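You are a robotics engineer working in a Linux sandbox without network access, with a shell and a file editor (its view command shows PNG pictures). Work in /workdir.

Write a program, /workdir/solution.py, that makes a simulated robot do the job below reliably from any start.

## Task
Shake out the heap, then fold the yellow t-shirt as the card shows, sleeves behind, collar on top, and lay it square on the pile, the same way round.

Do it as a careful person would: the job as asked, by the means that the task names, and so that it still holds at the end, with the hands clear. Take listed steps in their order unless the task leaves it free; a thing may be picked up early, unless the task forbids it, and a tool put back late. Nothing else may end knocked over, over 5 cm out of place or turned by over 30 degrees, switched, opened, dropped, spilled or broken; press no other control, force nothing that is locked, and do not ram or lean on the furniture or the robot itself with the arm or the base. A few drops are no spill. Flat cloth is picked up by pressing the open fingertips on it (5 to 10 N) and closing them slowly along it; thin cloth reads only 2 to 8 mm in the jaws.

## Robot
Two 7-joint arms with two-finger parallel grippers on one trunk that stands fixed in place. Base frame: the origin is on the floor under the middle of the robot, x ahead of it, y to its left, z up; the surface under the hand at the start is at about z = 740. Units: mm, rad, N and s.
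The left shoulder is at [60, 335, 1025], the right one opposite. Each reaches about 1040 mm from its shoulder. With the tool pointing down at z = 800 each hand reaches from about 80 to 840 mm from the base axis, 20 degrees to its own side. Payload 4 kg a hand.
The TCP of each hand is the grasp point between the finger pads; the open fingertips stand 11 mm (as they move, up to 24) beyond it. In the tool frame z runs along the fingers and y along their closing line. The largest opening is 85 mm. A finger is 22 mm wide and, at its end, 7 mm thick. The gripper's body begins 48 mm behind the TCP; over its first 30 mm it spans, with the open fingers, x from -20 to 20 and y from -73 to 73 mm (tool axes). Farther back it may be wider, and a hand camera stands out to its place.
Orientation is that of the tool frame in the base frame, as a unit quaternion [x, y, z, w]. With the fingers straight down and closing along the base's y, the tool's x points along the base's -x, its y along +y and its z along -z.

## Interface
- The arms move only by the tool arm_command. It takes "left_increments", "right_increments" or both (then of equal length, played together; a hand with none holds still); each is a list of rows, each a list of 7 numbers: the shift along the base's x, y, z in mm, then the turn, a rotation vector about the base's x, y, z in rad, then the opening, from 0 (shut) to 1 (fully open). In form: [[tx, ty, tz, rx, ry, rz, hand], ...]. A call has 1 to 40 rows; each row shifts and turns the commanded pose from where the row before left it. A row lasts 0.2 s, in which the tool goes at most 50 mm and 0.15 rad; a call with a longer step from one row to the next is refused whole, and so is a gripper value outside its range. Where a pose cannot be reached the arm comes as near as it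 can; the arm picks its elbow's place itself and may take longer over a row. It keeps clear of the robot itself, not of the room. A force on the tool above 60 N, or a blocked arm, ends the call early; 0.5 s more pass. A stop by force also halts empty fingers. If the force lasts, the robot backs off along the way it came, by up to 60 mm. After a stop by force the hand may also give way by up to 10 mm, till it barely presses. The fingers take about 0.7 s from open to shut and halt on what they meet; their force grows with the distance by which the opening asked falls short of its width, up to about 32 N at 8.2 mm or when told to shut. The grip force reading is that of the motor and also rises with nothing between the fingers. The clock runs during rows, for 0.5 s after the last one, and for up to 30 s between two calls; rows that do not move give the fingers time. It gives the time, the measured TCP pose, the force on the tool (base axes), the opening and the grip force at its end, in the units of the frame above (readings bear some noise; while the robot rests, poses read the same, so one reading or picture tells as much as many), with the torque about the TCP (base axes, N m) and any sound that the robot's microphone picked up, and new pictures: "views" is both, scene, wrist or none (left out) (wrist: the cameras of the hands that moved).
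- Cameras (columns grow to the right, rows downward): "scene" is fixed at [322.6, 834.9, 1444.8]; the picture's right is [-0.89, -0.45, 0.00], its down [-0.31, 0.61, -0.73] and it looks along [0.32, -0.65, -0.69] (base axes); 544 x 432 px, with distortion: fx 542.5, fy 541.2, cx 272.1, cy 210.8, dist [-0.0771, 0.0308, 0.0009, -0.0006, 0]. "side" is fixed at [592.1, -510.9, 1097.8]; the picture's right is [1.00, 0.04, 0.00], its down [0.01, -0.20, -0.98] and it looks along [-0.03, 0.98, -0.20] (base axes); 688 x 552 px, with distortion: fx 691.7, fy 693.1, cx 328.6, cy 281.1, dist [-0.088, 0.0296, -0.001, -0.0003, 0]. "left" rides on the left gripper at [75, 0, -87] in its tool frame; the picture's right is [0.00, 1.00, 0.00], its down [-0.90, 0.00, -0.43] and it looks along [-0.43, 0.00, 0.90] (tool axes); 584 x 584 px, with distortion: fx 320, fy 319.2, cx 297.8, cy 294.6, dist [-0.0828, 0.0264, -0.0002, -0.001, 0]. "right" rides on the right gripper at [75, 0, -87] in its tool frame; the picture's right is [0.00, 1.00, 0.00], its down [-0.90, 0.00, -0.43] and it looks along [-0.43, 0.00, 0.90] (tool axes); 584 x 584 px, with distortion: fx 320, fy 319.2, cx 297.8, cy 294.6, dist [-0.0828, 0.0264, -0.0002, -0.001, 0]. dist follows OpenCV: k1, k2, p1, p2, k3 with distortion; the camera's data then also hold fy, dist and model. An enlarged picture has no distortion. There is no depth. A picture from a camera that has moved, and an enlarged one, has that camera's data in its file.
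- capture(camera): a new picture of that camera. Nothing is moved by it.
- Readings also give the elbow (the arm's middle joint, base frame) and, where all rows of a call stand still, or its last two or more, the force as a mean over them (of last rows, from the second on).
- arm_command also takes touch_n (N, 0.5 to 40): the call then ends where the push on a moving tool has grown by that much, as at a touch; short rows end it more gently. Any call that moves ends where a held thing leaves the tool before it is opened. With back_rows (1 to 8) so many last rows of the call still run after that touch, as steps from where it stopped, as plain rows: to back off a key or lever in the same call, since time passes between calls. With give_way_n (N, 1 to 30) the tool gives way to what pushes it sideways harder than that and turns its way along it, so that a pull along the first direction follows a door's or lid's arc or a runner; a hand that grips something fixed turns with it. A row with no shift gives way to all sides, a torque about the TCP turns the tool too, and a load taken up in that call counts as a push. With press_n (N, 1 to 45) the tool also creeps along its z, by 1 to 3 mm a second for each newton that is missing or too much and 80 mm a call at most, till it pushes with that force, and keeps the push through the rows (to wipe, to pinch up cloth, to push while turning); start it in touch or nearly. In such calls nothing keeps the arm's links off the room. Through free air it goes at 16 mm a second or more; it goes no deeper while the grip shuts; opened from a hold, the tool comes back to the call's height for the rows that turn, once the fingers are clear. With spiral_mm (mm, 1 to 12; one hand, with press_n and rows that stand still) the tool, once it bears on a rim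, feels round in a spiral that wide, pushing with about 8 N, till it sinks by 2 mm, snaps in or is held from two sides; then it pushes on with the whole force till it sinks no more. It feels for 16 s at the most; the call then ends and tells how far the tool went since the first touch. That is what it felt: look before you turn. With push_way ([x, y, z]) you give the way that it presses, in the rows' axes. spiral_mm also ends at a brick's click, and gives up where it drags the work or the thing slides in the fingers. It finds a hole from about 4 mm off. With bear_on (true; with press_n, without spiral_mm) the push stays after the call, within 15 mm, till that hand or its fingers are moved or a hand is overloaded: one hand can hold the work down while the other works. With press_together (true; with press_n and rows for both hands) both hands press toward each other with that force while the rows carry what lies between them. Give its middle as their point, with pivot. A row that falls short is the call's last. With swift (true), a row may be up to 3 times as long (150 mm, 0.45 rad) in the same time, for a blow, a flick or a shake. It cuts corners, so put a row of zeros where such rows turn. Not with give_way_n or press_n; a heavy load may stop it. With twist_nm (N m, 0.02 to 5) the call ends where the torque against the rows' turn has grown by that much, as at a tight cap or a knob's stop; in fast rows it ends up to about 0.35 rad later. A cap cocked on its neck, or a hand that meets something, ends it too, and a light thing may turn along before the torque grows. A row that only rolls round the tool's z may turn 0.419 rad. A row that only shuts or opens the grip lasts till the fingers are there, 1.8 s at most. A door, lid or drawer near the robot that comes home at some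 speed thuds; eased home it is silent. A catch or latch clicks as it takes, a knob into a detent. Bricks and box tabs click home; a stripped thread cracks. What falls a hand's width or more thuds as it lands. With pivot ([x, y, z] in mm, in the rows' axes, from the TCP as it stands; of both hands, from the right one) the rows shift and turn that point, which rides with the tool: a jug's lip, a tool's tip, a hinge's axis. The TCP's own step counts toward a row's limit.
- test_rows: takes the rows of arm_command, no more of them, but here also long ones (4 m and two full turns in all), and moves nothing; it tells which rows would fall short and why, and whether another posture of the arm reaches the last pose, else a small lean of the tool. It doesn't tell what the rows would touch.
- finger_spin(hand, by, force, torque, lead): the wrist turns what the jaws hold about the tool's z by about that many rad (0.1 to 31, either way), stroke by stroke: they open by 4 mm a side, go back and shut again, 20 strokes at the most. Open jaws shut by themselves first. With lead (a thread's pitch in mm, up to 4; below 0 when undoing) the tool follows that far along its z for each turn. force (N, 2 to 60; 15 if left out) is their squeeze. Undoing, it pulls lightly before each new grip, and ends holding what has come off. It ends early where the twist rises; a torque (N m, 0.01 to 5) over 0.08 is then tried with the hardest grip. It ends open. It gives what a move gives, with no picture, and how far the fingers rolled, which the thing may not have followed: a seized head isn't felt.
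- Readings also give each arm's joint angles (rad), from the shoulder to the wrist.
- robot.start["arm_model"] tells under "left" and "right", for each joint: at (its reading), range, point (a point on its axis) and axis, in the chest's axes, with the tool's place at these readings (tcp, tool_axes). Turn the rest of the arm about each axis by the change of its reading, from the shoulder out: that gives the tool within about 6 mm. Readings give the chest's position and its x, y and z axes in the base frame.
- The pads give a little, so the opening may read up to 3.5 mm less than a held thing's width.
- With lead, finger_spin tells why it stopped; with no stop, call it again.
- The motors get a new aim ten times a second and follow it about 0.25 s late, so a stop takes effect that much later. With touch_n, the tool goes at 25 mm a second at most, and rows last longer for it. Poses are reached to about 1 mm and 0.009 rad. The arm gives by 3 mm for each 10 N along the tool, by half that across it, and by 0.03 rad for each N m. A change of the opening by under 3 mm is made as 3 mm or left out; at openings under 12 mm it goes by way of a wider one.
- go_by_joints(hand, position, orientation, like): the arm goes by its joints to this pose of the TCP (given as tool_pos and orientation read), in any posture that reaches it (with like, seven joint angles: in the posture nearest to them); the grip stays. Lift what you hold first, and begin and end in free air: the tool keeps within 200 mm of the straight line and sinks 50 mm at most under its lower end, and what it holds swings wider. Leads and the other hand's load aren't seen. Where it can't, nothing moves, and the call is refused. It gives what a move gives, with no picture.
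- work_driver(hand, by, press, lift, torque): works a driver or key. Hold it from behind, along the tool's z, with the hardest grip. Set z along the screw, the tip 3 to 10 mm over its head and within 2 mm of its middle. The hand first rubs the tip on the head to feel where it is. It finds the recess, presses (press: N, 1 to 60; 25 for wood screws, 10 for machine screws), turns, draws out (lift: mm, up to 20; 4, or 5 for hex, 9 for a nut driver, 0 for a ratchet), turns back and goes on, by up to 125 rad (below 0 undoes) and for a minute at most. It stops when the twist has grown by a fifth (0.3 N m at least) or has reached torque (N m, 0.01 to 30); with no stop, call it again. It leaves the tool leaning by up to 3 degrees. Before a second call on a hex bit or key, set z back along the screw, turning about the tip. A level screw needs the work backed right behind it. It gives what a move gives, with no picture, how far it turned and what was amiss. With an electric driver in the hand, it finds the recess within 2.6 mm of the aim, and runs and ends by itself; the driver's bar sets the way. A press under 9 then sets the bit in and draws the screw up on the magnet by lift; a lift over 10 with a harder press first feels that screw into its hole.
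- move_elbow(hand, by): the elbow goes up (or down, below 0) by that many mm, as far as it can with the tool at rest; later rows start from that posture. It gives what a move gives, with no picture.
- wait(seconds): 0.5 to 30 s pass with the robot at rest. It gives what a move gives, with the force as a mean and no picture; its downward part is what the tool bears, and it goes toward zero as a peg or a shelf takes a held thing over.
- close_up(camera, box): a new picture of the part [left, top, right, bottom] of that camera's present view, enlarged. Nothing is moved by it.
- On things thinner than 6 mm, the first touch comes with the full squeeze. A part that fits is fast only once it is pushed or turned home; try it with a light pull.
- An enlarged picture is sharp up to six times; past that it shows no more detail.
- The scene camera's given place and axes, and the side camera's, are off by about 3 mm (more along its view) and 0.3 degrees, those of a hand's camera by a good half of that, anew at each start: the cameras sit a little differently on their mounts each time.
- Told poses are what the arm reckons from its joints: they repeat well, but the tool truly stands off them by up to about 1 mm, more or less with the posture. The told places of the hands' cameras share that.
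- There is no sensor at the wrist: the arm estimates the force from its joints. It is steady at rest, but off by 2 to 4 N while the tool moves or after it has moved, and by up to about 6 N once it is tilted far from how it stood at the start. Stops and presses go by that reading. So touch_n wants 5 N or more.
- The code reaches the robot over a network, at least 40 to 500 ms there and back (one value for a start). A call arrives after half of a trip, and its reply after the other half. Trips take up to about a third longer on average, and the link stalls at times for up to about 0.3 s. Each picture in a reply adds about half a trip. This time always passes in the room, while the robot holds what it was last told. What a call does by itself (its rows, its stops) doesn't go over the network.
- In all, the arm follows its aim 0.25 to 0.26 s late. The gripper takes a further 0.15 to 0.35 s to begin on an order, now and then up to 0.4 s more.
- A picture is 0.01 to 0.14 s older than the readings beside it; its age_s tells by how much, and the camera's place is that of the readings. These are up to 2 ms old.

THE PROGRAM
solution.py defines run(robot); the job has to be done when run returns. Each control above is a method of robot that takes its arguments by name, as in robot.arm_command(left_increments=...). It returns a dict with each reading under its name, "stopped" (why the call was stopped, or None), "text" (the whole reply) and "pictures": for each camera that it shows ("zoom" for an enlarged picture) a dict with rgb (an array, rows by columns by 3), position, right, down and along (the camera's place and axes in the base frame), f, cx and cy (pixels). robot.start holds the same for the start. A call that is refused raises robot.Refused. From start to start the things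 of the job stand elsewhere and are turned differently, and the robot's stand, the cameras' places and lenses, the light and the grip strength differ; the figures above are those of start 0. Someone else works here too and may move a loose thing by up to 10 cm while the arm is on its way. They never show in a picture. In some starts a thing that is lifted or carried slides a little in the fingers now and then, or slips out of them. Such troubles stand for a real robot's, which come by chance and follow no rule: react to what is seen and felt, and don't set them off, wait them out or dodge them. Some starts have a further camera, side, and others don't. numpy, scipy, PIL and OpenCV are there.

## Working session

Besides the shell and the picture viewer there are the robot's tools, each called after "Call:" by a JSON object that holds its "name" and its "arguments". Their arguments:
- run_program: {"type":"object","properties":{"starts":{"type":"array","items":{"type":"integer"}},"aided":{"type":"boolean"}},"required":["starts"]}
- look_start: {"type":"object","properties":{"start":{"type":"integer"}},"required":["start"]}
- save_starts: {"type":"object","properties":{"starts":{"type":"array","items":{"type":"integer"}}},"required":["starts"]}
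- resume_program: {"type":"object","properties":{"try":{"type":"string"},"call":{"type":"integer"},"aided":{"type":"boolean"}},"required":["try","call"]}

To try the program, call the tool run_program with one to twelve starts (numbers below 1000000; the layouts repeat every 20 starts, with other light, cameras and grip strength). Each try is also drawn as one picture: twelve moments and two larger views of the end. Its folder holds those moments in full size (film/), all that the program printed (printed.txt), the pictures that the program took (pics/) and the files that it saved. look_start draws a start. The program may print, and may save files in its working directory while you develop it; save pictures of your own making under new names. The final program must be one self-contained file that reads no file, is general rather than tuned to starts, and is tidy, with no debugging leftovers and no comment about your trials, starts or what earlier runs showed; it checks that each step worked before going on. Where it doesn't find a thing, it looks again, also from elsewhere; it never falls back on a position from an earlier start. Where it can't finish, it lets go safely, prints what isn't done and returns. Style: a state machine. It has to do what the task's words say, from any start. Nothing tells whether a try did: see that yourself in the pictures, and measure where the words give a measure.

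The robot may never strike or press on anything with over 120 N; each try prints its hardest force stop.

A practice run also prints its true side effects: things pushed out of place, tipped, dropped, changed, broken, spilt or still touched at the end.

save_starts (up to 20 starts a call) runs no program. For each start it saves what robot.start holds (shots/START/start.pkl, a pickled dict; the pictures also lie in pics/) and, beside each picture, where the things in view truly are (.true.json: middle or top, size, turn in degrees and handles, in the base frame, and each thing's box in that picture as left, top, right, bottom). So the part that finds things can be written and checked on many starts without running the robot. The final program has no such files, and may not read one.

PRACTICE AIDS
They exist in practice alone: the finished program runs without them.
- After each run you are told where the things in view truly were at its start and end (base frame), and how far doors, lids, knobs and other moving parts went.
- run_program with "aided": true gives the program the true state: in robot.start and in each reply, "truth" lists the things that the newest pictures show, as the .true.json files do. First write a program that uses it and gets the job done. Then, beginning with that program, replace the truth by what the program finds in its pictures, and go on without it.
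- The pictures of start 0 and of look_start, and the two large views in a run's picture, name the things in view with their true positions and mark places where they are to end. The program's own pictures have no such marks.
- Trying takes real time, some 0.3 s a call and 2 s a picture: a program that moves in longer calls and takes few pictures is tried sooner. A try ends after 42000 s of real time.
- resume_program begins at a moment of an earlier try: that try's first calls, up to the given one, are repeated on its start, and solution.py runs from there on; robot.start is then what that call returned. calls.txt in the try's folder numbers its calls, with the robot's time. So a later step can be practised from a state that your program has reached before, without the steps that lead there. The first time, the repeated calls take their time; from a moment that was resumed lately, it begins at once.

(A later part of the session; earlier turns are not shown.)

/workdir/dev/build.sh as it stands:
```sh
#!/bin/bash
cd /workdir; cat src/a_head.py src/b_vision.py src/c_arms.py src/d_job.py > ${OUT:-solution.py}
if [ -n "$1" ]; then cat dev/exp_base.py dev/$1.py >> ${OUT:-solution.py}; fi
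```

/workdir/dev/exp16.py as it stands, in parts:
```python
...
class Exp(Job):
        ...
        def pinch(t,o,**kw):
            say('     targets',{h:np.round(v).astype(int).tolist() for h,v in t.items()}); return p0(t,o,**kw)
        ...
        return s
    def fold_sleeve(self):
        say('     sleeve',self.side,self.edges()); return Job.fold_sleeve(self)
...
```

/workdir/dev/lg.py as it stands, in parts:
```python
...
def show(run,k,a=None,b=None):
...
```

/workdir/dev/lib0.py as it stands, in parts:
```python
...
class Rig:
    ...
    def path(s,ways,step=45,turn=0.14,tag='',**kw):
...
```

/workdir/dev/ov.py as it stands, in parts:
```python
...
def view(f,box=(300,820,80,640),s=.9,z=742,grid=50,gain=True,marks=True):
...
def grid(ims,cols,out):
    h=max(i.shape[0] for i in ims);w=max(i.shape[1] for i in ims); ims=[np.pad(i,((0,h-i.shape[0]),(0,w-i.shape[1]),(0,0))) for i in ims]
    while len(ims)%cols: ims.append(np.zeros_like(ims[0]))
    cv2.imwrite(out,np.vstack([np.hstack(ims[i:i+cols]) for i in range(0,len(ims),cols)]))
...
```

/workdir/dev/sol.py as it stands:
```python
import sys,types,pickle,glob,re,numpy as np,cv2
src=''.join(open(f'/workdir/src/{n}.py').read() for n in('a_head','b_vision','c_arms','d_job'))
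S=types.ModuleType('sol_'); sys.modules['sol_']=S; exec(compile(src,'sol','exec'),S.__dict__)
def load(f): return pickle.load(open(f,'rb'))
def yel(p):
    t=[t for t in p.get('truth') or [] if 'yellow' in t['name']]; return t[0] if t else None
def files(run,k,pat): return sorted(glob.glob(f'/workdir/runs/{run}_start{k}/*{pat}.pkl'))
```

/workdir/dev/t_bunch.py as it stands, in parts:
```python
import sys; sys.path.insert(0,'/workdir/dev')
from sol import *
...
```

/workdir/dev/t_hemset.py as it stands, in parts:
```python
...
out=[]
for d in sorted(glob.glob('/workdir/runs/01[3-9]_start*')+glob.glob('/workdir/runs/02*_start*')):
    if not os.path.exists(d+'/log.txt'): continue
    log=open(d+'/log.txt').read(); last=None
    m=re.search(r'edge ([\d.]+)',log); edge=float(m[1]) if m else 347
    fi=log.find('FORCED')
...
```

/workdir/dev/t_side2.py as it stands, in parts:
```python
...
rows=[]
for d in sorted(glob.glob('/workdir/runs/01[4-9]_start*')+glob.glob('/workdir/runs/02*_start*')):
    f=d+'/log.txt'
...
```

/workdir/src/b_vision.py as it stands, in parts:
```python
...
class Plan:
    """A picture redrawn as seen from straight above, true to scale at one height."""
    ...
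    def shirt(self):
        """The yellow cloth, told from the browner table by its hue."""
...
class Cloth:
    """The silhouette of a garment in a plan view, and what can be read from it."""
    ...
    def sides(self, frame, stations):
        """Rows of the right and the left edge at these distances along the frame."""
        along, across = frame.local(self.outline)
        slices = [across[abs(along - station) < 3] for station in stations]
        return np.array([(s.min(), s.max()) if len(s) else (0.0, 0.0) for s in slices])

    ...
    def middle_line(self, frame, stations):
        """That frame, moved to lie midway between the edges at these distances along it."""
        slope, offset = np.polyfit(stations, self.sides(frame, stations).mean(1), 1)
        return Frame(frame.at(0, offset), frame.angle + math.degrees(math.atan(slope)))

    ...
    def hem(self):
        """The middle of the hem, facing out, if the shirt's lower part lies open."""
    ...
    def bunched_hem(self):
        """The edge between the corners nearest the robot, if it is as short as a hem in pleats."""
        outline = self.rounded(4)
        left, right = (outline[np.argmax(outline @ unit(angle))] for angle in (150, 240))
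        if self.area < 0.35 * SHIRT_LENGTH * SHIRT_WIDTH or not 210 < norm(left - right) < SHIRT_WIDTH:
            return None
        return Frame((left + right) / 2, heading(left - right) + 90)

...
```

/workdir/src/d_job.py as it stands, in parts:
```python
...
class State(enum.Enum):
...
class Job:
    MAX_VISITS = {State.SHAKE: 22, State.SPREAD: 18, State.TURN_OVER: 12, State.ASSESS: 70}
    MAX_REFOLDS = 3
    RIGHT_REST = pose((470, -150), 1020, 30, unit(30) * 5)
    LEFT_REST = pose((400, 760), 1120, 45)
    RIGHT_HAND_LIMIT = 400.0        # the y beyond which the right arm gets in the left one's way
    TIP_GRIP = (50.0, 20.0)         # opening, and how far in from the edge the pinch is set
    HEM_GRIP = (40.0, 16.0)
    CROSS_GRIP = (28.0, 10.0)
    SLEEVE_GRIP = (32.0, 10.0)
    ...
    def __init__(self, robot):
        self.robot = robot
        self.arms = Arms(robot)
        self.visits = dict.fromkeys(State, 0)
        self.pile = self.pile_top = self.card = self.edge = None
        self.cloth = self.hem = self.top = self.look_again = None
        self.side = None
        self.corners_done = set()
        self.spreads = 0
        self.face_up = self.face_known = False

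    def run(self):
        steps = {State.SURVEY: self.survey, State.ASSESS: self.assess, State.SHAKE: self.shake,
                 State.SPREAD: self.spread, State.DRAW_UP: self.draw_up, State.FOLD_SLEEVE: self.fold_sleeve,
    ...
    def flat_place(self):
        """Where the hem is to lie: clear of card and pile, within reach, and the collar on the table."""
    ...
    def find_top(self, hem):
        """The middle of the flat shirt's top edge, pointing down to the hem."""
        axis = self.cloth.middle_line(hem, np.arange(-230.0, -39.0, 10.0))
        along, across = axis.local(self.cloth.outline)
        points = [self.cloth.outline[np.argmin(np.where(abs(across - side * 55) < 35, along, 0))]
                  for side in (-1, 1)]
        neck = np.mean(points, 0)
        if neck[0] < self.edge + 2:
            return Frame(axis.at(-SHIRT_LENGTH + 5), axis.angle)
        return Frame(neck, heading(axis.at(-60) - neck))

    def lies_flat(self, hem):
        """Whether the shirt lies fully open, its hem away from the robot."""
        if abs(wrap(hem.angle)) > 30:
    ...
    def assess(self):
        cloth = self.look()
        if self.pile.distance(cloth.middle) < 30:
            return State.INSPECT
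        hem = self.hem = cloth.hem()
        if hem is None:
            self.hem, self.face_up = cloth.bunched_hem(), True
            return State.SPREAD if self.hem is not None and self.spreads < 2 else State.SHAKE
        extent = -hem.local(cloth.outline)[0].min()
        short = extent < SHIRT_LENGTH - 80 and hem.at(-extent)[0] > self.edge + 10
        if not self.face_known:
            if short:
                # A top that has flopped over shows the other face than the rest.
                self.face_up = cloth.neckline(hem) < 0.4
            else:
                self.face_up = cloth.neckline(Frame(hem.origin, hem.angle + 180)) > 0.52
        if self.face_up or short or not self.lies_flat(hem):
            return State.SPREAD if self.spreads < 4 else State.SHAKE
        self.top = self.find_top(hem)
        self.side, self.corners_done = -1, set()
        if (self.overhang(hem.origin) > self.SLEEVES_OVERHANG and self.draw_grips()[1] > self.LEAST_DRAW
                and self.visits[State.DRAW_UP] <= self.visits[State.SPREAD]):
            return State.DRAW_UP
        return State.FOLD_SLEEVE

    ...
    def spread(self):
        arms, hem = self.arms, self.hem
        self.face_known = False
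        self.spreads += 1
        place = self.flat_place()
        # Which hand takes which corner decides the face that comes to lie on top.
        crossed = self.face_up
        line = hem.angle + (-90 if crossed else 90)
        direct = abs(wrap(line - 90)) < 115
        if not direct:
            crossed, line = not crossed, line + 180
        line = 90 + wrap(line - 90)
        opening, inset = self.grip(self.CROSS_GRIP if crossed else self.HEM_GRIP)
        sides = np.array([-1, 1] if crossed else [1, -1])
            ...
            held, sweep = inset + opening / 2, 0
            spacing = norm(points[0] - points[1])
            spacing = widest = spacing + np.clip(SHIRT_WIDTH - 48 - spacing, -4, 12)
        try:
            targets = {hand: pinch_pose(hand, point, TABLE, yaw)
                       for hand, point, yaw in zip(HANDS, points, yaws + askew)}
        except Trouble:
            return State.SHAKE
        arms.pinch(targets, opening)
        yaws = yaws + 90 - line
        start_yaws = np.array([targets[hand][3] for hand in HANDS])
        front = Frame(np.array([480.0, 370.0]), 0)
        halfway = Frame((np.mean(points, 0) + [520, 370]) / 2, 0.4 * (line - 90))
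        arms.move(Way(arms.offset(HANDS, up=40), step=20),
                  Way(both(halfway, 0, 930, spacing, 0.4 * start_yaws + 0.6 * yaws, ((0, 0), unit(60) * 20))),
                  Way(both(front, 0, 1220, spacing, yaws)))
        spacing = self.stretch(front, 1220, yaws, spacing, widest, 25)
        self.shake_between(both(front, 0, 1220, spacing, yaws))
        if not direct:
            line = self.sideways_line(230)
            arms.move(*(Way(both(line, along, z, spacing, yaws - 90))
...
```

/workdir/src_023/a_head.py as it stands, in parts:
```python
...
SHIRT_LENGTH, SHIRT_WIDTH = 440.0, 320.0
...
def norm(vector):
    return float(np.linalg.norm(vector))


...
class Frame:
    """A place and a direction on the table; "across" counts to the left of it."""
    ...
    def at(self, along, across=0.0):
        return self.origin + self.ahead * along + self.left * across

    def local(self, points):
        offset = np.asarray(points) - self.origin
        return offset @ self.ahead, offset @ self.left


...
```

View /workdir/out/b.png

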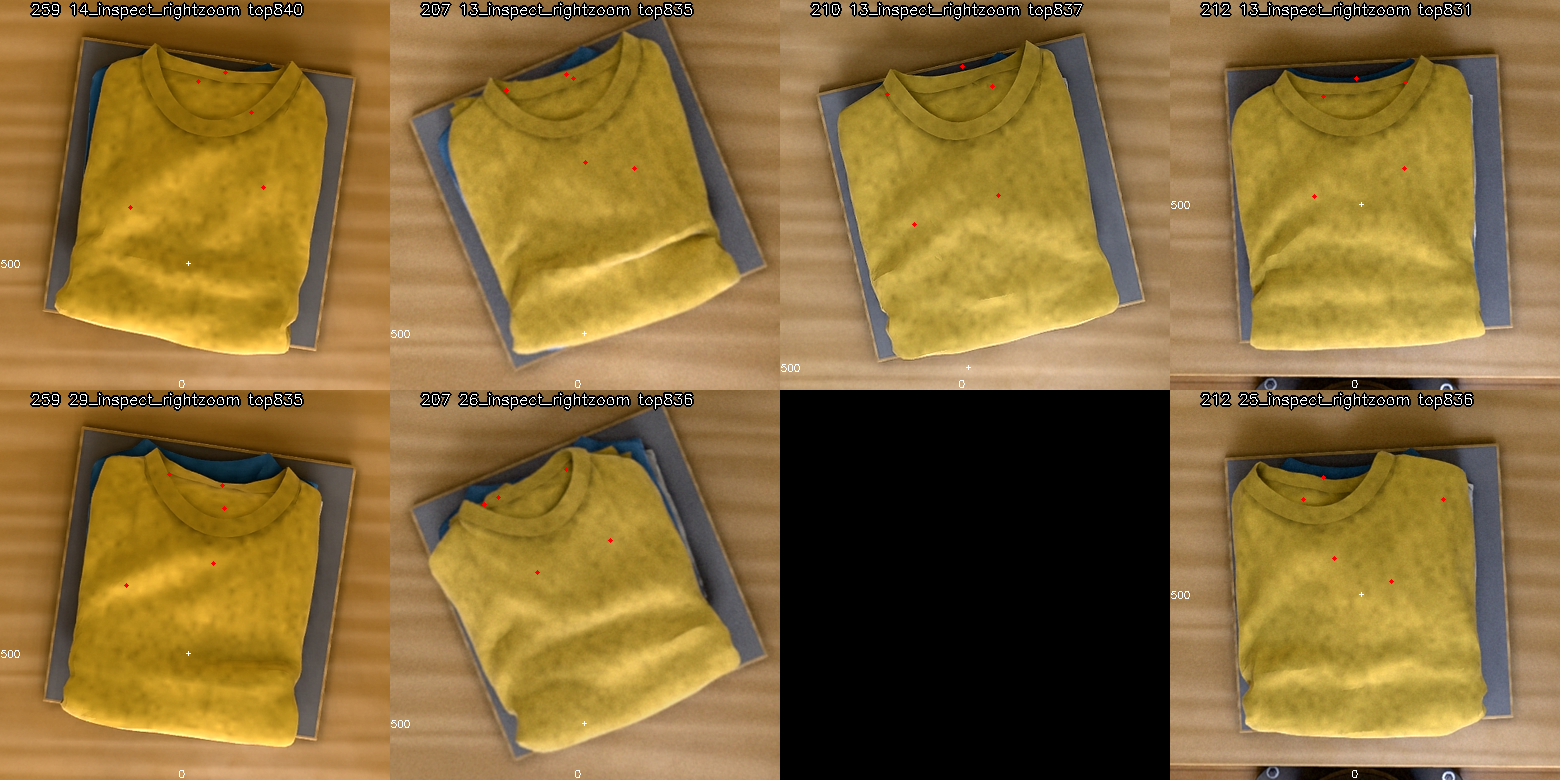

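```bash
cd /workdir; python3 - <<'E'
import sys; sys.path.insert(0,'dev')
from sol import *
import ov,os
ims=[]
for k,box in ((212,(280,800,90,680)),(207,(280,800,200,790))):
    fs=sorted(glob.glob(f'runs/024_start{k}/*leftzoom.pkl')); i=max(n for n,f in enumerate(fs) if 'assess' in f)
    ims+=[ov.view(f,box,.62,744,grid=100) for f in (fs[i],fs[i+1],fs[i+2],fs[i+4])]
ov.grid(ims,4,'out/b.png')
E
for s in 212 207; do grep -E "targets|sleeve -?1|corner -?1|strip top|assess [A-Z]|truth.*assess" runs/024_start$s/log.txt | tail -14 | cut -c1-260; echo; done
```

```text
     targets {'left': [393, 607, 740, 40, 0, 0], 'right': [369, 350, 740, 130, -12, 14]}
     truth 17_assess_leftzoom {'corners': [[782, 478, 744], [438, 585, 750], [362, 173, 747], [713, 204, 753]], 'top_z': 766.0, 'own_corners': [[776, 472, 749], [705, 228, 742], [367, 183, 746], [437, 550, 759]], 'lies_open': 0.88, 'neck': [341, 428, 742]}
     assess FOLD_SLEEVE hem ([742, 329], -12.7) face_up False top ([313, 402], -9.3) area 132979.0
     sleeve -1 [[-46, -185, -218, -200, -146, -151, -154, -156, -151, -147, -139], [91, 144, 203, 193, 177, 155, 152, 151, 152, 151, 150]]
     targets {'left': [378, 182, 740, -9, 0, 0]}
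     sleeve 1 [[-52, -91, -92, -91, -86, -95, -106, -118, -130, -134, -78], [84, 146, 202, 192, 176, 152, 150, 150, 151, 150, 148]]
     targets {'left': [443, 574, 740, -9, 0, 0]}
     corner -1 top ([313, 404], -9.3) [[-57, -94, -95, -93, -88, -97, -108, -120, -132, -136, -79], [80, 87, 93, 95, 95, 93, 94, 94, 95, 98, 98]]
     targets {'left': [687, 207, 740, -9, 28, -5]}
     corner 1 top ([313, 404], -9.3) [[-57, -95, -96, -94, -92, -87, -82, -76, -70, -63, -52], [80, 87, 92, 95, 95, 94, 96, 97, 100, 105, 106]]
     targets {'left': [762, 431, 740, -9, 28, -5]}
     strip top ([312, 398], -6.9) [[-56, -92, -95, -94, -93, -92, -89, -86, -81, -75, -66], [80, 89, 94, 96, 95, 91, 88, 84, 78, 67, 54]]
     targets {'left': [738, 379, 743, 83, -2, -20], 'right': [722, 300, 743, 77, 12, 53]}
     targets {'left': [534, 429, 748, 82, -2, -16], 'right': [511, 309, 748, 82, 3, 20]}

     targets {'left': [378, 217, 740, 136, 0, 0], 'right': [650, 201, 740, 46, 11, 11]}
     truth 18_assess_leftzoom {'corners': [[785, 566, 746], [501, 729, 749], [344, 349, 747], [683, 265, 742]], 'top_z': 781.0, 'own_corners': [[777, 557, 743], [693, 280, 748], [343, 360, 750], [492, 721, 750]], 'lies_open': 0.87, 'neck': [360, 573, 746]}
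     assess FOLD_SLEEVE hem ([743, 412], -20.2) face_up False top ([336, 564], -20.5) area 134420.0
     sleeve -1 [[-76, -151, -196, -185, -171, -154, -155, -156, -157, -158, -159], [56, 144, 218, 203, 189, 153, 156, 158, 157, 157, 165]]
     targets {'left': [376, 354, 740, -20, 0, 0]}
     sleeve 1 [[-76, -100, -107, -109, -110, -109, -118, -123, -138, -155, -137], [56, 146, 218, 203, 189, 153, 157, 158, 156, 156, 163]]
     targets {'left': [500, 725, 740, -20, 0, 0]}
     corner -1 top ([331, 551], -20.5) [[-67, -90, -95, -97, -98, -96, -105, -109, -124, -140, -120], [68, 99, 96, 94, 95, 95, 96, 107, 113, 116, 120]]
     targets {'left': [659, 282, 740, -20, 26, -10]}
     corner 1 top ([333, 556], -20.5) [[-66, -97, -96, -93, -90, -86, -83, -80, -76, -70, -56], [60, 91, 90, 91, 94, 96, 101, 110, 114, 118, 125]]
     targets {'left': [765, 519, 740, -20, 26, -10]}
     strip top ([332, 555], -19.7) [[-57, -94, -95, -94, -93, -92, -93, -93, -92, -88, -76], [52, 95, 93, 93, 94, 92, 87, 83, 77, 70, 67]]
     targets {'left': [746, 451, 743, 70, -2, -6], 'right': [710, 365, 743, 70, 19, 53]}
     targets {'left': [538, 544, 748, 69, -6, -15], 'right': [499, 428, 748, 69, 11, 30]}
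```

View /workdir/out/b.png

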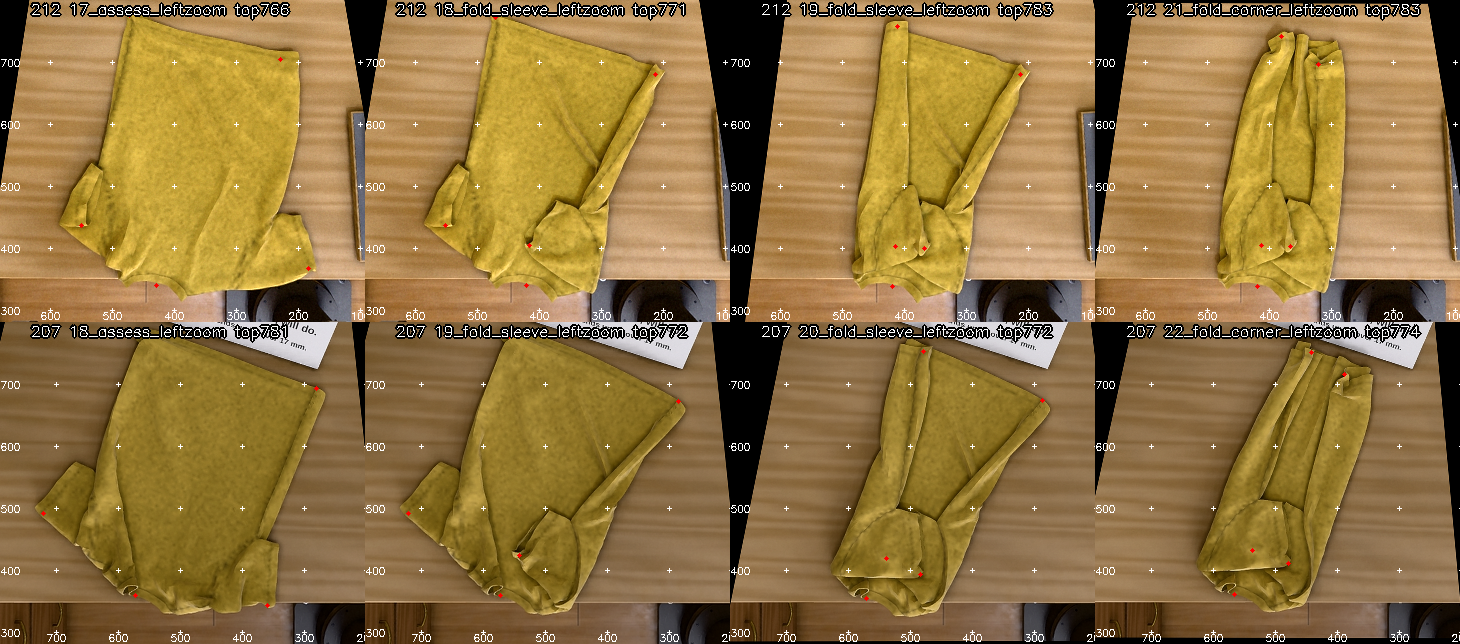

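```bash
cd /workdir/dev; cat > t_neck.py <<'E'
import sys; sys.path.insert(0,'/workdir/dev')
from sol import *
import os,ov
data=[]
for d in sorted(glob.glob('/workdir/runs/01[3-9]_start*')+glob.glob('/workdir/runs/02*_start*')):
    if not os.path.exists(d+'/log.txt'): continue
    log=open(d+'/log.txt').read(); m=re.search(r'edge ([\d.]+)',log)
    if not m: continue
    fs=sorted(glob.glob(d+'/*leftzoom.pkl'))
    for f,g in zip(fs,fs[1:]):
        if 'assess' in f and 'fold_sleeve' in g:
            p=load(f); t=yel(p)
            if not t: continue
            c=S.Plan(p,742).shirt(); hem=c.hem()
            if hem is None: continue
            data.append(dict(f=f,name=d.split('/')[-1].replace('_start',':'),mask=np.packbits(c.mask),hem=(hem.origin,hem.angle),edge=float(m[1]),neck=t['neck']))
pickle.dump(data,open('../out/neck.pkl','wb')); print(len(data))
E
python3 t_neck.py; cat > t_neck2.py <<'E'
import sys; sys.path.insert(0,'/workdir/dev')
from sol import *
D=pickle.load(open('../out/neck.pkl','rb')); R=[]
for o in D:
    c=S.Cloth(np.unpackbits(o['mask'])[:850*1350].reshape(850,1350),None); hem=S.Frame(*o['hem'])
    J=S.Job.__new__(S.Job); J.cloth=c; J.edge=o['edge']; top=J.find_top(hem)
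    axis=c.middle_line(hem,np.arange(-230.,-39,10)); al,ac=axis.local(c.outline)
    pts=[c.outline[np.argmin(np.where(abs(ac-s*55)<35,al,0))] for s in(-1,1)]; nk=np.mean(pts,0)
    tr=axis.local(o['neck'][:2]); mids=[c.sides(axis,[-s]).mean() for s in (400,385,370,260,240)]
    R.append([tr[1],top.local(o['neck'][:2])[1],axis.local(nk)[1],nk[0]-o['edge'],o['neck'][2],*mids])
    print(o['name'].ljust(8),'true off axis %4.0f err now %4.0f | tips %4.0f x-edge %4.0f z %4.0f | mids'%tuple(R[-1][:5]),np.round(mids).astype(int),round(axis.angle),[np.round(axis.local(p)).astype(int).tolist() for p in pts])
R=np.array(R); print(R[:,0].std(),R[:,1].mean(),R[:,1].std())
E
python3 t_neck2.py
```

```text
58
014:80   true off axis   -3 err now   -3 | tips   -3 x-edge  -34 z  730 | mids [-5 -6 -7  0  0] -5 [[-426, -52], [-425, 47]]
014:81   true off axis   -1 err now   -1 | tips    5 x-edge   -8 z  741 | mids [ 11  17   9 -19   0] -23 [[-428, -42], [-437, 51]]
014:82   true off axis   -9 err now   -2 | tips   -7 x-edge    8 z  743 | mids [-7 -8 -7 13  1] -11 [[-431, -59], [-434, 45]]
014:84   true off axis    1 err now    1 | tips   21 x-edge  -22 z  707 | mids [-71 -17 -10  23   0] 0 [[-407, -45], [-385, 86]]
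014:85   true off axis  -10 err now  -10 | tips   -7 x-edge   -2 z  742 | mids [ 3 -1 -4 -4 -1] -13 [[-441, -57], [-444, 42]]
014:87   true off axis   -4 err now   -4 | tips   -0 x-edge  -22 z  743 | mids [ 2 -2 -9 20 22] -16 [[-430, -52], [-432, 51]]
014:88   true off axis   -6 err now   -6 | tips   -4 x-edge    0 z  742 | mids [-11  -4  -6  -1   0] -11 [[-434, -54], [-433, 46]]
014:89   true off axis    6 err now    6 | tips   -1 x-edge  -23 z  714 | mids [ -2  -7  -7 -15   0] -8 [[-416, -64], [-419, 63]]
014:91   true off axis   -9 err now   -9 | tips   20 x-edge  -20 z  715 | mids [  8  -2   0 -22   0] -4 [[-422, -45], [-414, 85]]
014:92   true off axis   -7 err now   -7 | tips   -6 x-edge  -12 z  742 | mids [ -7  -8 -12  21  20] -8 [[-432, -57], [-432, 46]]
014:98   true off axis  -10 err now  -10 | tips   13 x-edge  -21 z  711 | mids [10 -1 -3 10 -1] -2 [[-418, -65], [-404, 90]]
014:99   true off axis   -6 err now   -6 | tips  -23 x-edge  -12 z  666 | mids [ 0  0  6 -7 -1] 0 [[-363, -89], [-355, 43]]
015:100  true off axis   -6 err now   -6 | tips   -3 x-edge  -30 z  724 | mids [-4 -8 -4 -2 17] -6 [[-424, -51], [-418, 44]]
015:102  true off axis   -6 err now   -1 | tips   -5 x-edge    4 z  742 | mids [-6 -3 -3 -1  1] -11 [[-434, -54], [-433, 45]]
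015:103  true off axis    0 err now    0 | tips    1 x-edge  -33 z  723 | mids [ 7  2 -1 19  0] -10 [[-422, -45], [-426, 46]]
015:104  true off axis   -4 err now   -4 | tips   -5 x-edge  -18 z  699 | mids [  0 -95  -6   2  20] 1 [[-394, -47], [-370, 37]]
015:106  true off axis   -1 err now   -1 | tips    1 x-edge  -20 z  740 | mids [ -1  -3  -8 -18   1] -13 [[-436, -49], [-443, 51]]
015:107  true off axis   -2 err now   -2 | tips   -1 x-edge  -16 z  742 | mids [-5 -5 -6  2  1] -16 [[-438, -52], [-435, 50]]
015:113  true off axis   -4 err now   -4 | tips    4 x-edge  -24 z  713 | mids [ 13  -4 -10 -23   0] -4 [[-422, -51], [-415, 58]]
015:114  true off axis   -1 err now   -1 | tips   -1 x-edge  -28 z  742 | mids [-13 -10 -12   3   0] -6 [[-440, -52], [-438, 49]]
015:115  true off axis   -5 err now   -5 | tips   -4 x-edge  -32 z  733 | mids [-13  -4  -7  -1   0] -4 [[-435, -51], [-431, 44]]
015:116  true off axis    7 err now    7 | tips    9 x-edge  -22 z  726 | mids [-2 -6 -5  4  2] -10 [[-425, -40], [-433, 57]]
015:117  true off axis   -3 err now   -3 | tips   19 x-edge  -20 z  709 | mids [21 13 -4 -3  0] -8 [[-411, -48], [-413, 85]]
017:10   true off axis  -10 err now  -10 | tips    5 x-edge  -19 z  720 | mids [ 12   0  -3 -22   0] -10 [[-422, -49], [-427, 59]]
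017:11   true off axis  -10 err now  -10 | tips   -2 x-edge  -23 z  729 | mids [ 2  2  2 -2  0] -6 [[-437, -50], [-429, 46]]
017:12   true off axis   -6 err now   -6 | tips   -1 x-edge  -10 z  742 | mids [-3 -2 -7 19  0] -10 [[-437, -53], [-436, 52]]
017:8    true off axis   -3 err now   -3 | tips   -6 x-edge   -2 z  742 | mids [-9 -6 -9 -3  1] -11 [[-435, -58], [-433, 45]]
019:121  true off axis   -1 err now   -1 | tips   -2 x-edge  -20 z  722 | mids [ 27  21  11 -21  -1] -16 [[-417, -55], [-432, 50]]
019:122  true off axis   -8 err now   -1 | tips   -7 x-edge   13 z  742 | mids [-8 -5 -7 19  0] -14 [[-430, -59], [-432, 44]]
019:123  true off axis   -2 err now   -2 | tips    4 x-edge  -32 z  730 | mids [12  0 -7  2  1] -12 [[-425, -45], [-434, 54]]
019:124  true off axis   -7 err now   -7 | tips   13 x-edge  -16 z  692 | mids [ 0  0 -8  1 20] 1 [[-381, -47], [-361, 73]]
019:131  true off axis   -5 err now   -5 | tips   -1 x-edge  -24 z  723 | mids [  0  -2  -4 -23   0] -2 [[-431, -50], [-416, 47]]
019:133  true off axis    4 err now    4 | tips   27 x-edge  -15 z  694 | mids [127  35  -5 -18   0] -5 [[-390, -35], [-394, 90]]
019:134  true off axis   -2 err now   -2 | tips   -3 x-edge  -30 z  741 | mids [-14  -9   0 -15   1] -5 [[-437, -53], [-433, 47]]
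019:136  true off axis  -10 err now  -10 | tips   -2 x-edge  -15 z  742 | mids [  1   0   2 -22   0] -10 [[-439, -51], [-443, 48]]
019:138  true off axis    8 err now    8 | tips   15 x-edge  -19 z  708 | mids [ -2 -13  -9   9   1] -2 [[-410, -59], [-402, 89]]
019:139  true off axis    6 err now    6 | tips   18 x-edge   -8 z  653 | mids [  0   0 192 -15   1] -4 [[-344, -53], [-351, 89]]
019:140  true off axis   -3 err now   -3 | tips   -4 x-edge  -34 z  726 | mids [-12  -9  -7  18   0] -5 [[-426, -51], [-424, 44]]
019:148  true off axis   -7 err now   -2 | tips   -5 x-edge    7 z  744 | mids [-7 -4 -7 17  0] -14 [[-436, -56], [-438, 46]]
021:124  true off axis   -2 err now   -2 | tips   -5 x-edge  -31 z  721 | mids [-10  -6  -4   0  19] 0 [[-428, -50], [-409, 40]]
021:139  true off axis   -6 err now   -6 | tips    2 x-edge  -24 z  717 | mids [  1  -2  -6 -19  -1] -4 [[-422, -61], [-414, 66]]
021:159  true off axis   -7 err now   -7 | tips   -2 x-edge  -24 z  732 | mids [ -2   0  -2 -19 -21] 0 [[-425, -53], [-416, 49]]
021:179  true off axis   -1 err now   -1 | tips    7 x-edge  -24 z  719 | mids [ 0 -3 -5 -1  0] -3 [[-422, -46], [-412, 61]]
021:199  true off axis   -6 err now   -6 | tips   21 x-edge  -20 z  707 | mids [ 18  10  -7 -18  -1] -5 [[-405, -49], [-405, 90]]
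021:99   true off axis   -3 err now   -3 | tips    2 x-edge  -20 z  716 | mids [-10  -2   2  16   1] 4 [[-425, -67], [-404, 72]]
023:224  true off axis   -4 err now   -4 | tips   -4 x-edge  -30 z  731 | mids [-12  -6  -6   0  -1] 0 [[-437, -52], [-424, 43]]
023:227  true off axis   -5 err now   -5 | tips    0 x-edge  -18 z  742 | mids [ 5  2 -4 17 17] -17 [[-434, -52], [-435, 52]]
023:229  true off axis   -6 err now   -6 | tips    3 x-edge  -22 z  733 | mids [ -4  -3  -3 -21   0] -9 [[-437, -45], [-437, 51]]
023:230  true off axis   -2 err now   -2 | tips    9 x-edge  -20 z  715 | mids [10  4 -8  1  0] -9 [[-412, -45], [-415, 63]]
023:232  true off axis   -9 err now   -9 | tips   -9 x-edge   -2 z  742 | mids [-12  -5  -4   7   0] -11 [[-427, -60], [-428, 43]]
023:239  true off axis  -10 err now  -10 | tips    3 x-edge  -22 z  705 | mids [-10  -2  -3 -19   0] 0 [[-409, -71], [-396, 76]]
024:207  true off axis   -7 err now   -7 | tips   -3 x-edge  -19 z  743 | mids [-4 -1 -3 19  1] -17 [[-436, -55], [-437, 49]]
024:207  true off axis   17 err now   17 | tips    1 x-edge    1 z  746 | mids [ -8 -16  -3   9  -1] -20 [[-427, -36], [-421, 38]]
024:210  true off axis   -2 err now   -2 | tips   15 x-edge  -19 z  705 | mids [ 31  15   1 -21  -1] -8 [[-403, -56], [-410, 86]]
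024:212  true off axis   -3 err now   -3 | tips   -4 x-edge  -15 z  742 | mids [-10  -5  -5   8  21] -9 [[-429, -53], [-430, 46]]
024:212  true off axis   30 err now   30 | tips   30 x-edge  -20 z  742 | mids [ -6 -22 -19   1  11] -9 [[-422, -20], [-422, 79]]
024:259  true off axis  -12 err now  -12 | tips   -1 x-edge  -24 z  733 | mids [  1   1   1 -14  -1] -7 [[-431, -50], [-427, 48]]
024:259  true off axis   -0 err now   -0 | tips    6 x-edge  -24 z  739 | mids [  4  -1  -1 -15   0] -10 [[-428, -45], [-433, 57]]
6.749516241092302 -2.6375822443833745 6.652107095451026
```

```bash
cd /workdir; cp -r src src_024; python3 - <<'E'
p='src/d_job.py'; s=open(p).read()
def rep(a,b):
    global s
    assert s.count(a)==1,a
    s=s.replace(a,b)
rep('''        if neck[0] < self.edge + 2:
            return Frame(axis.at(-SHIRT_LENGTH + 5), axis.angle)
''','''        if neck[0] < self.edge + 2:
            # The collar hangs over the table's edge; its tips count only while both still show.
            along, across = axis.local(neck)
            tips_show = norm(points[0] - points[1]) < 112 and along < 20 - SHIRT_LENGTH
            neck = axis.at(5 - SHIRT_LENGTH, across if tips_show else 0)
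''')
rep('''        hem = self.hem = cloth.hem()
        if hem is None:
            self.hem, self.face_up = cloth.bunched_hem(), True
            return State.SPREAD if self.hem is not None and self.spreads < 2 else State.SHAKE
''','''        hem = self.hem = cloth.hem()
        spread = State.SPREAD if self.spreads < 4 and self.arms.misses < 4 else State.SHAKE
        if hem is None:
            self.hem, self.face_up = cloth.bunched_hem(), True
            return State.SHAKE if self.hem is None or self.spreads else spread
''')
rep('''            return State.SPREAD if self.spreads < 4 else State.SHAKE
''','''            return spread
''')
rep('''        self.face_known = False
        self.spreads += 1
        place = self.flat_place()
''','''        place = self.flat_place()
''')
rep('''        arms.pinch(targets, opening)
        yaws = yaws + 90 - line
''','''        arms.pinch(targets, opening)
        self.face_known = False
        self.spreads += 1
        yaws = yaws + 90 - line
''')
rep('State.SPREAD: 18,','State.SPREAD: 30,')
rep('State.ASSESS: 70}','State.ASSESS: 80}')
open(p,'w').write(s)
E
cd dev; python3 t_neck2.py | awk '{e=$8; if (e>9||e<-9) print}' | cut -c1-70; python3 t_neck2.py | tail -1; cd ..; sed -n '/def assess/,/def heap_grips/p' src/d_job.py
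```

```text
014:98   true off axis  -10 err now  -10 | tips   13 x-edge  -21 z  71
017:10   true off axis  -10 err now  -15 | tips    5 x-edge  -19 z  72
023:239  true off axis  -10 err now  -10 | tips    3 x-edge  -22 z  70
024:207  true off axis   17 err now   16 | tips    1 x-edge    1 z  74
024:259  true off axis  -12 err now  -10 | tips   -1 x-edge  -24 z  73
6.749516241092302 -2.519621508578092 4.868318004968195
6.749516241092302 -2.519621508578092 4.868318004968195
    def assess(self):
        cloth = self.look()
        if self.pile.distance(cloth.middle) < 30:
            return State.INSPECT
        hem = self.hem = cloth.hem()
        spread = State.SPREAD if self.spreads < 4 and self.arms.misses < 4 else State.SHAKE
        if hem is None:
            self.hem, self.face_up = cloth.bunched_hem(), True
            return State.SHAKE if self.hem is None or self.spreads else spread
        extent = -hem.local(cloth.outline)[0].min()
        short = extent < SHIRT_LENGTH - 80 and hem.at(-extent)[0] > self.edge + 10
        if not self.face_known:
            if short:
                # A top that has flopped over shows the other face than the rest.
                self.face_up = cloth.neckline(hem) < 0.4
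            else:
                self.face_up = cloth.neckline(Frame(hem.origin, hem.angle + 180)) > 0.52
        if self.face_up or short or not self.lies_flat(hem):
            return spread
        self.top = self.find_top(hem)
        self.side, self.corners_done = -1, set()
        if (self.overhang(hem.origin) > self.SLEEVES_OVERHANG and self.draw_grips()[1] > self.LEAST_DRAW
                and self.visits[State.DRAW_UP] <= self.visits[State.SPREAD]):
            return State.DRAW_UP
        return State.FOLD_SLEEVE

    def heap_grips(self, inset):
```

```bash
cd /workdir; dev/build.sh; awk 'length>120{print FILENAME": "FNR}' solution.py; python3 -m pyflakes solution.py 2>&1 | head; python3 - <<'E'
import re,ast
s=open('solution.py').read(); t=ast.parse(s)
names=set()
for n in ast.walk(t):
    if isinstance(n,(ast.FunctionDef,ast.ClassDef)): names.add(n.name)
    if isinstance(n,ast.Name) and isinstance(n.ctx,ast.Store): names.add(n.id)
    if isinstance(n,ast.Attribute) and isinstance(n.ctx,ast.Store): names.add(n.attr)
print([n for n in names if len(re.findall(r'\b'+n+r'\b',s))<2])
print(len(s.split('\n')),'lines;', 'open(' in s, 'truth' in s)
E
grep -n "#" solution.py | cut -c1-150; python3 dev/fake2.py 19 13 2 7 2>&1 | grep -v -E "gap|j2|sing|go_by" | tail; cp -r src src_025
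```

```text
python3.13: No module named pyflakes
[]
1218 lines; False False
21:# The shirt lying flat; then the folded size and the limits that the card gives.
23:SLEEVE_TIP = (90.0, 245.0)          # below the top, and out from the middle
28:# ---------------------------------------------------------------- geometry
80:# ------------------------------------------------------------------ vision
82:PLAN_ORIGIN = np.array([150.0, -350.0])     # plan views: rows are x, columns y, 1 mm each
278:# -------------------------------------------------------------------- arms
279:# A pose is [x, y, z, yaw, lean x, lean y] of the shut fingertips. The hand's camera stands
280:# on the side of the yaw, the jaws close across it, and the fingers point toward the lean.
521:# --------------------------------------------------------------------- job
523:SIDES = (-1, 1)                               # the robot's right, then its left
524:UPPER_HALF = np.arange(60.0, 221.0, 20.0)     # stations below the collar at which the width is read
562:    RIGHT_HAND_LIMIT = 400.0        # the y beyond which the right arm gets in the left one's way
563:    TIP_GRIP = (50.0, 20.0)         # opening, and how far in from the edge the pinch is set
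570:    PILE_GRIP = (36.0, 10.0)        # shallow, so as not to catch the shirt below
571:    SHOULDER_GRIP = (26.0, 55.0)    # shallower still, for the upper half alone
639:    # ---- looking
684:            self.pile_top += 9      # the outline lies below the rounded top
737:            # The collar hangs over the table's edge; its tips count only while both still show.
754:    # ---- moving cloth
823:    # ---- states
851:                # A top that has flopped over shows the other face than the rest.
891:        # From the second shake on, the corner in the right hand is kept off the table's edge.
903:        # Which hand takes which corner decides the face that comes to lie on top.
913:            # A pinch across the very corner turns over without leaving a band along the hem.
1037:            # The second side makes up the width, as far as the collar stays in the middle.
1078:        # Folded over the table's edge, the shirt would fall; so it is first drawn toward the card.
1132:            # Each hand keeps its own distance from the collar, so that the shirt hangs plumb.
1142:        # The ends dip behind the pile; its edge then draws both halves taut.
   time 157 calls 63 pile (array([552.,  -5.]), -7.0)
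== 13
Done: the shirt is 180 x 219 mm, its edges within 12 mm of the pile's.
   time 148 calls 57 pile (array([526.,  -3.]), 15.0)
== 2
Done: the shirt is 180 x 219 mm, its edges within 12 mm of the pile's.
   time 143 calls 57 pile (array([613.,  -4.]), 10.0)
== 7
Done: the shirt is 180 x 220 mm, its edges within 13 mm of the pile's.
   time 144 calls 57 pile (array([606.,  -1.]), 24.0)
```

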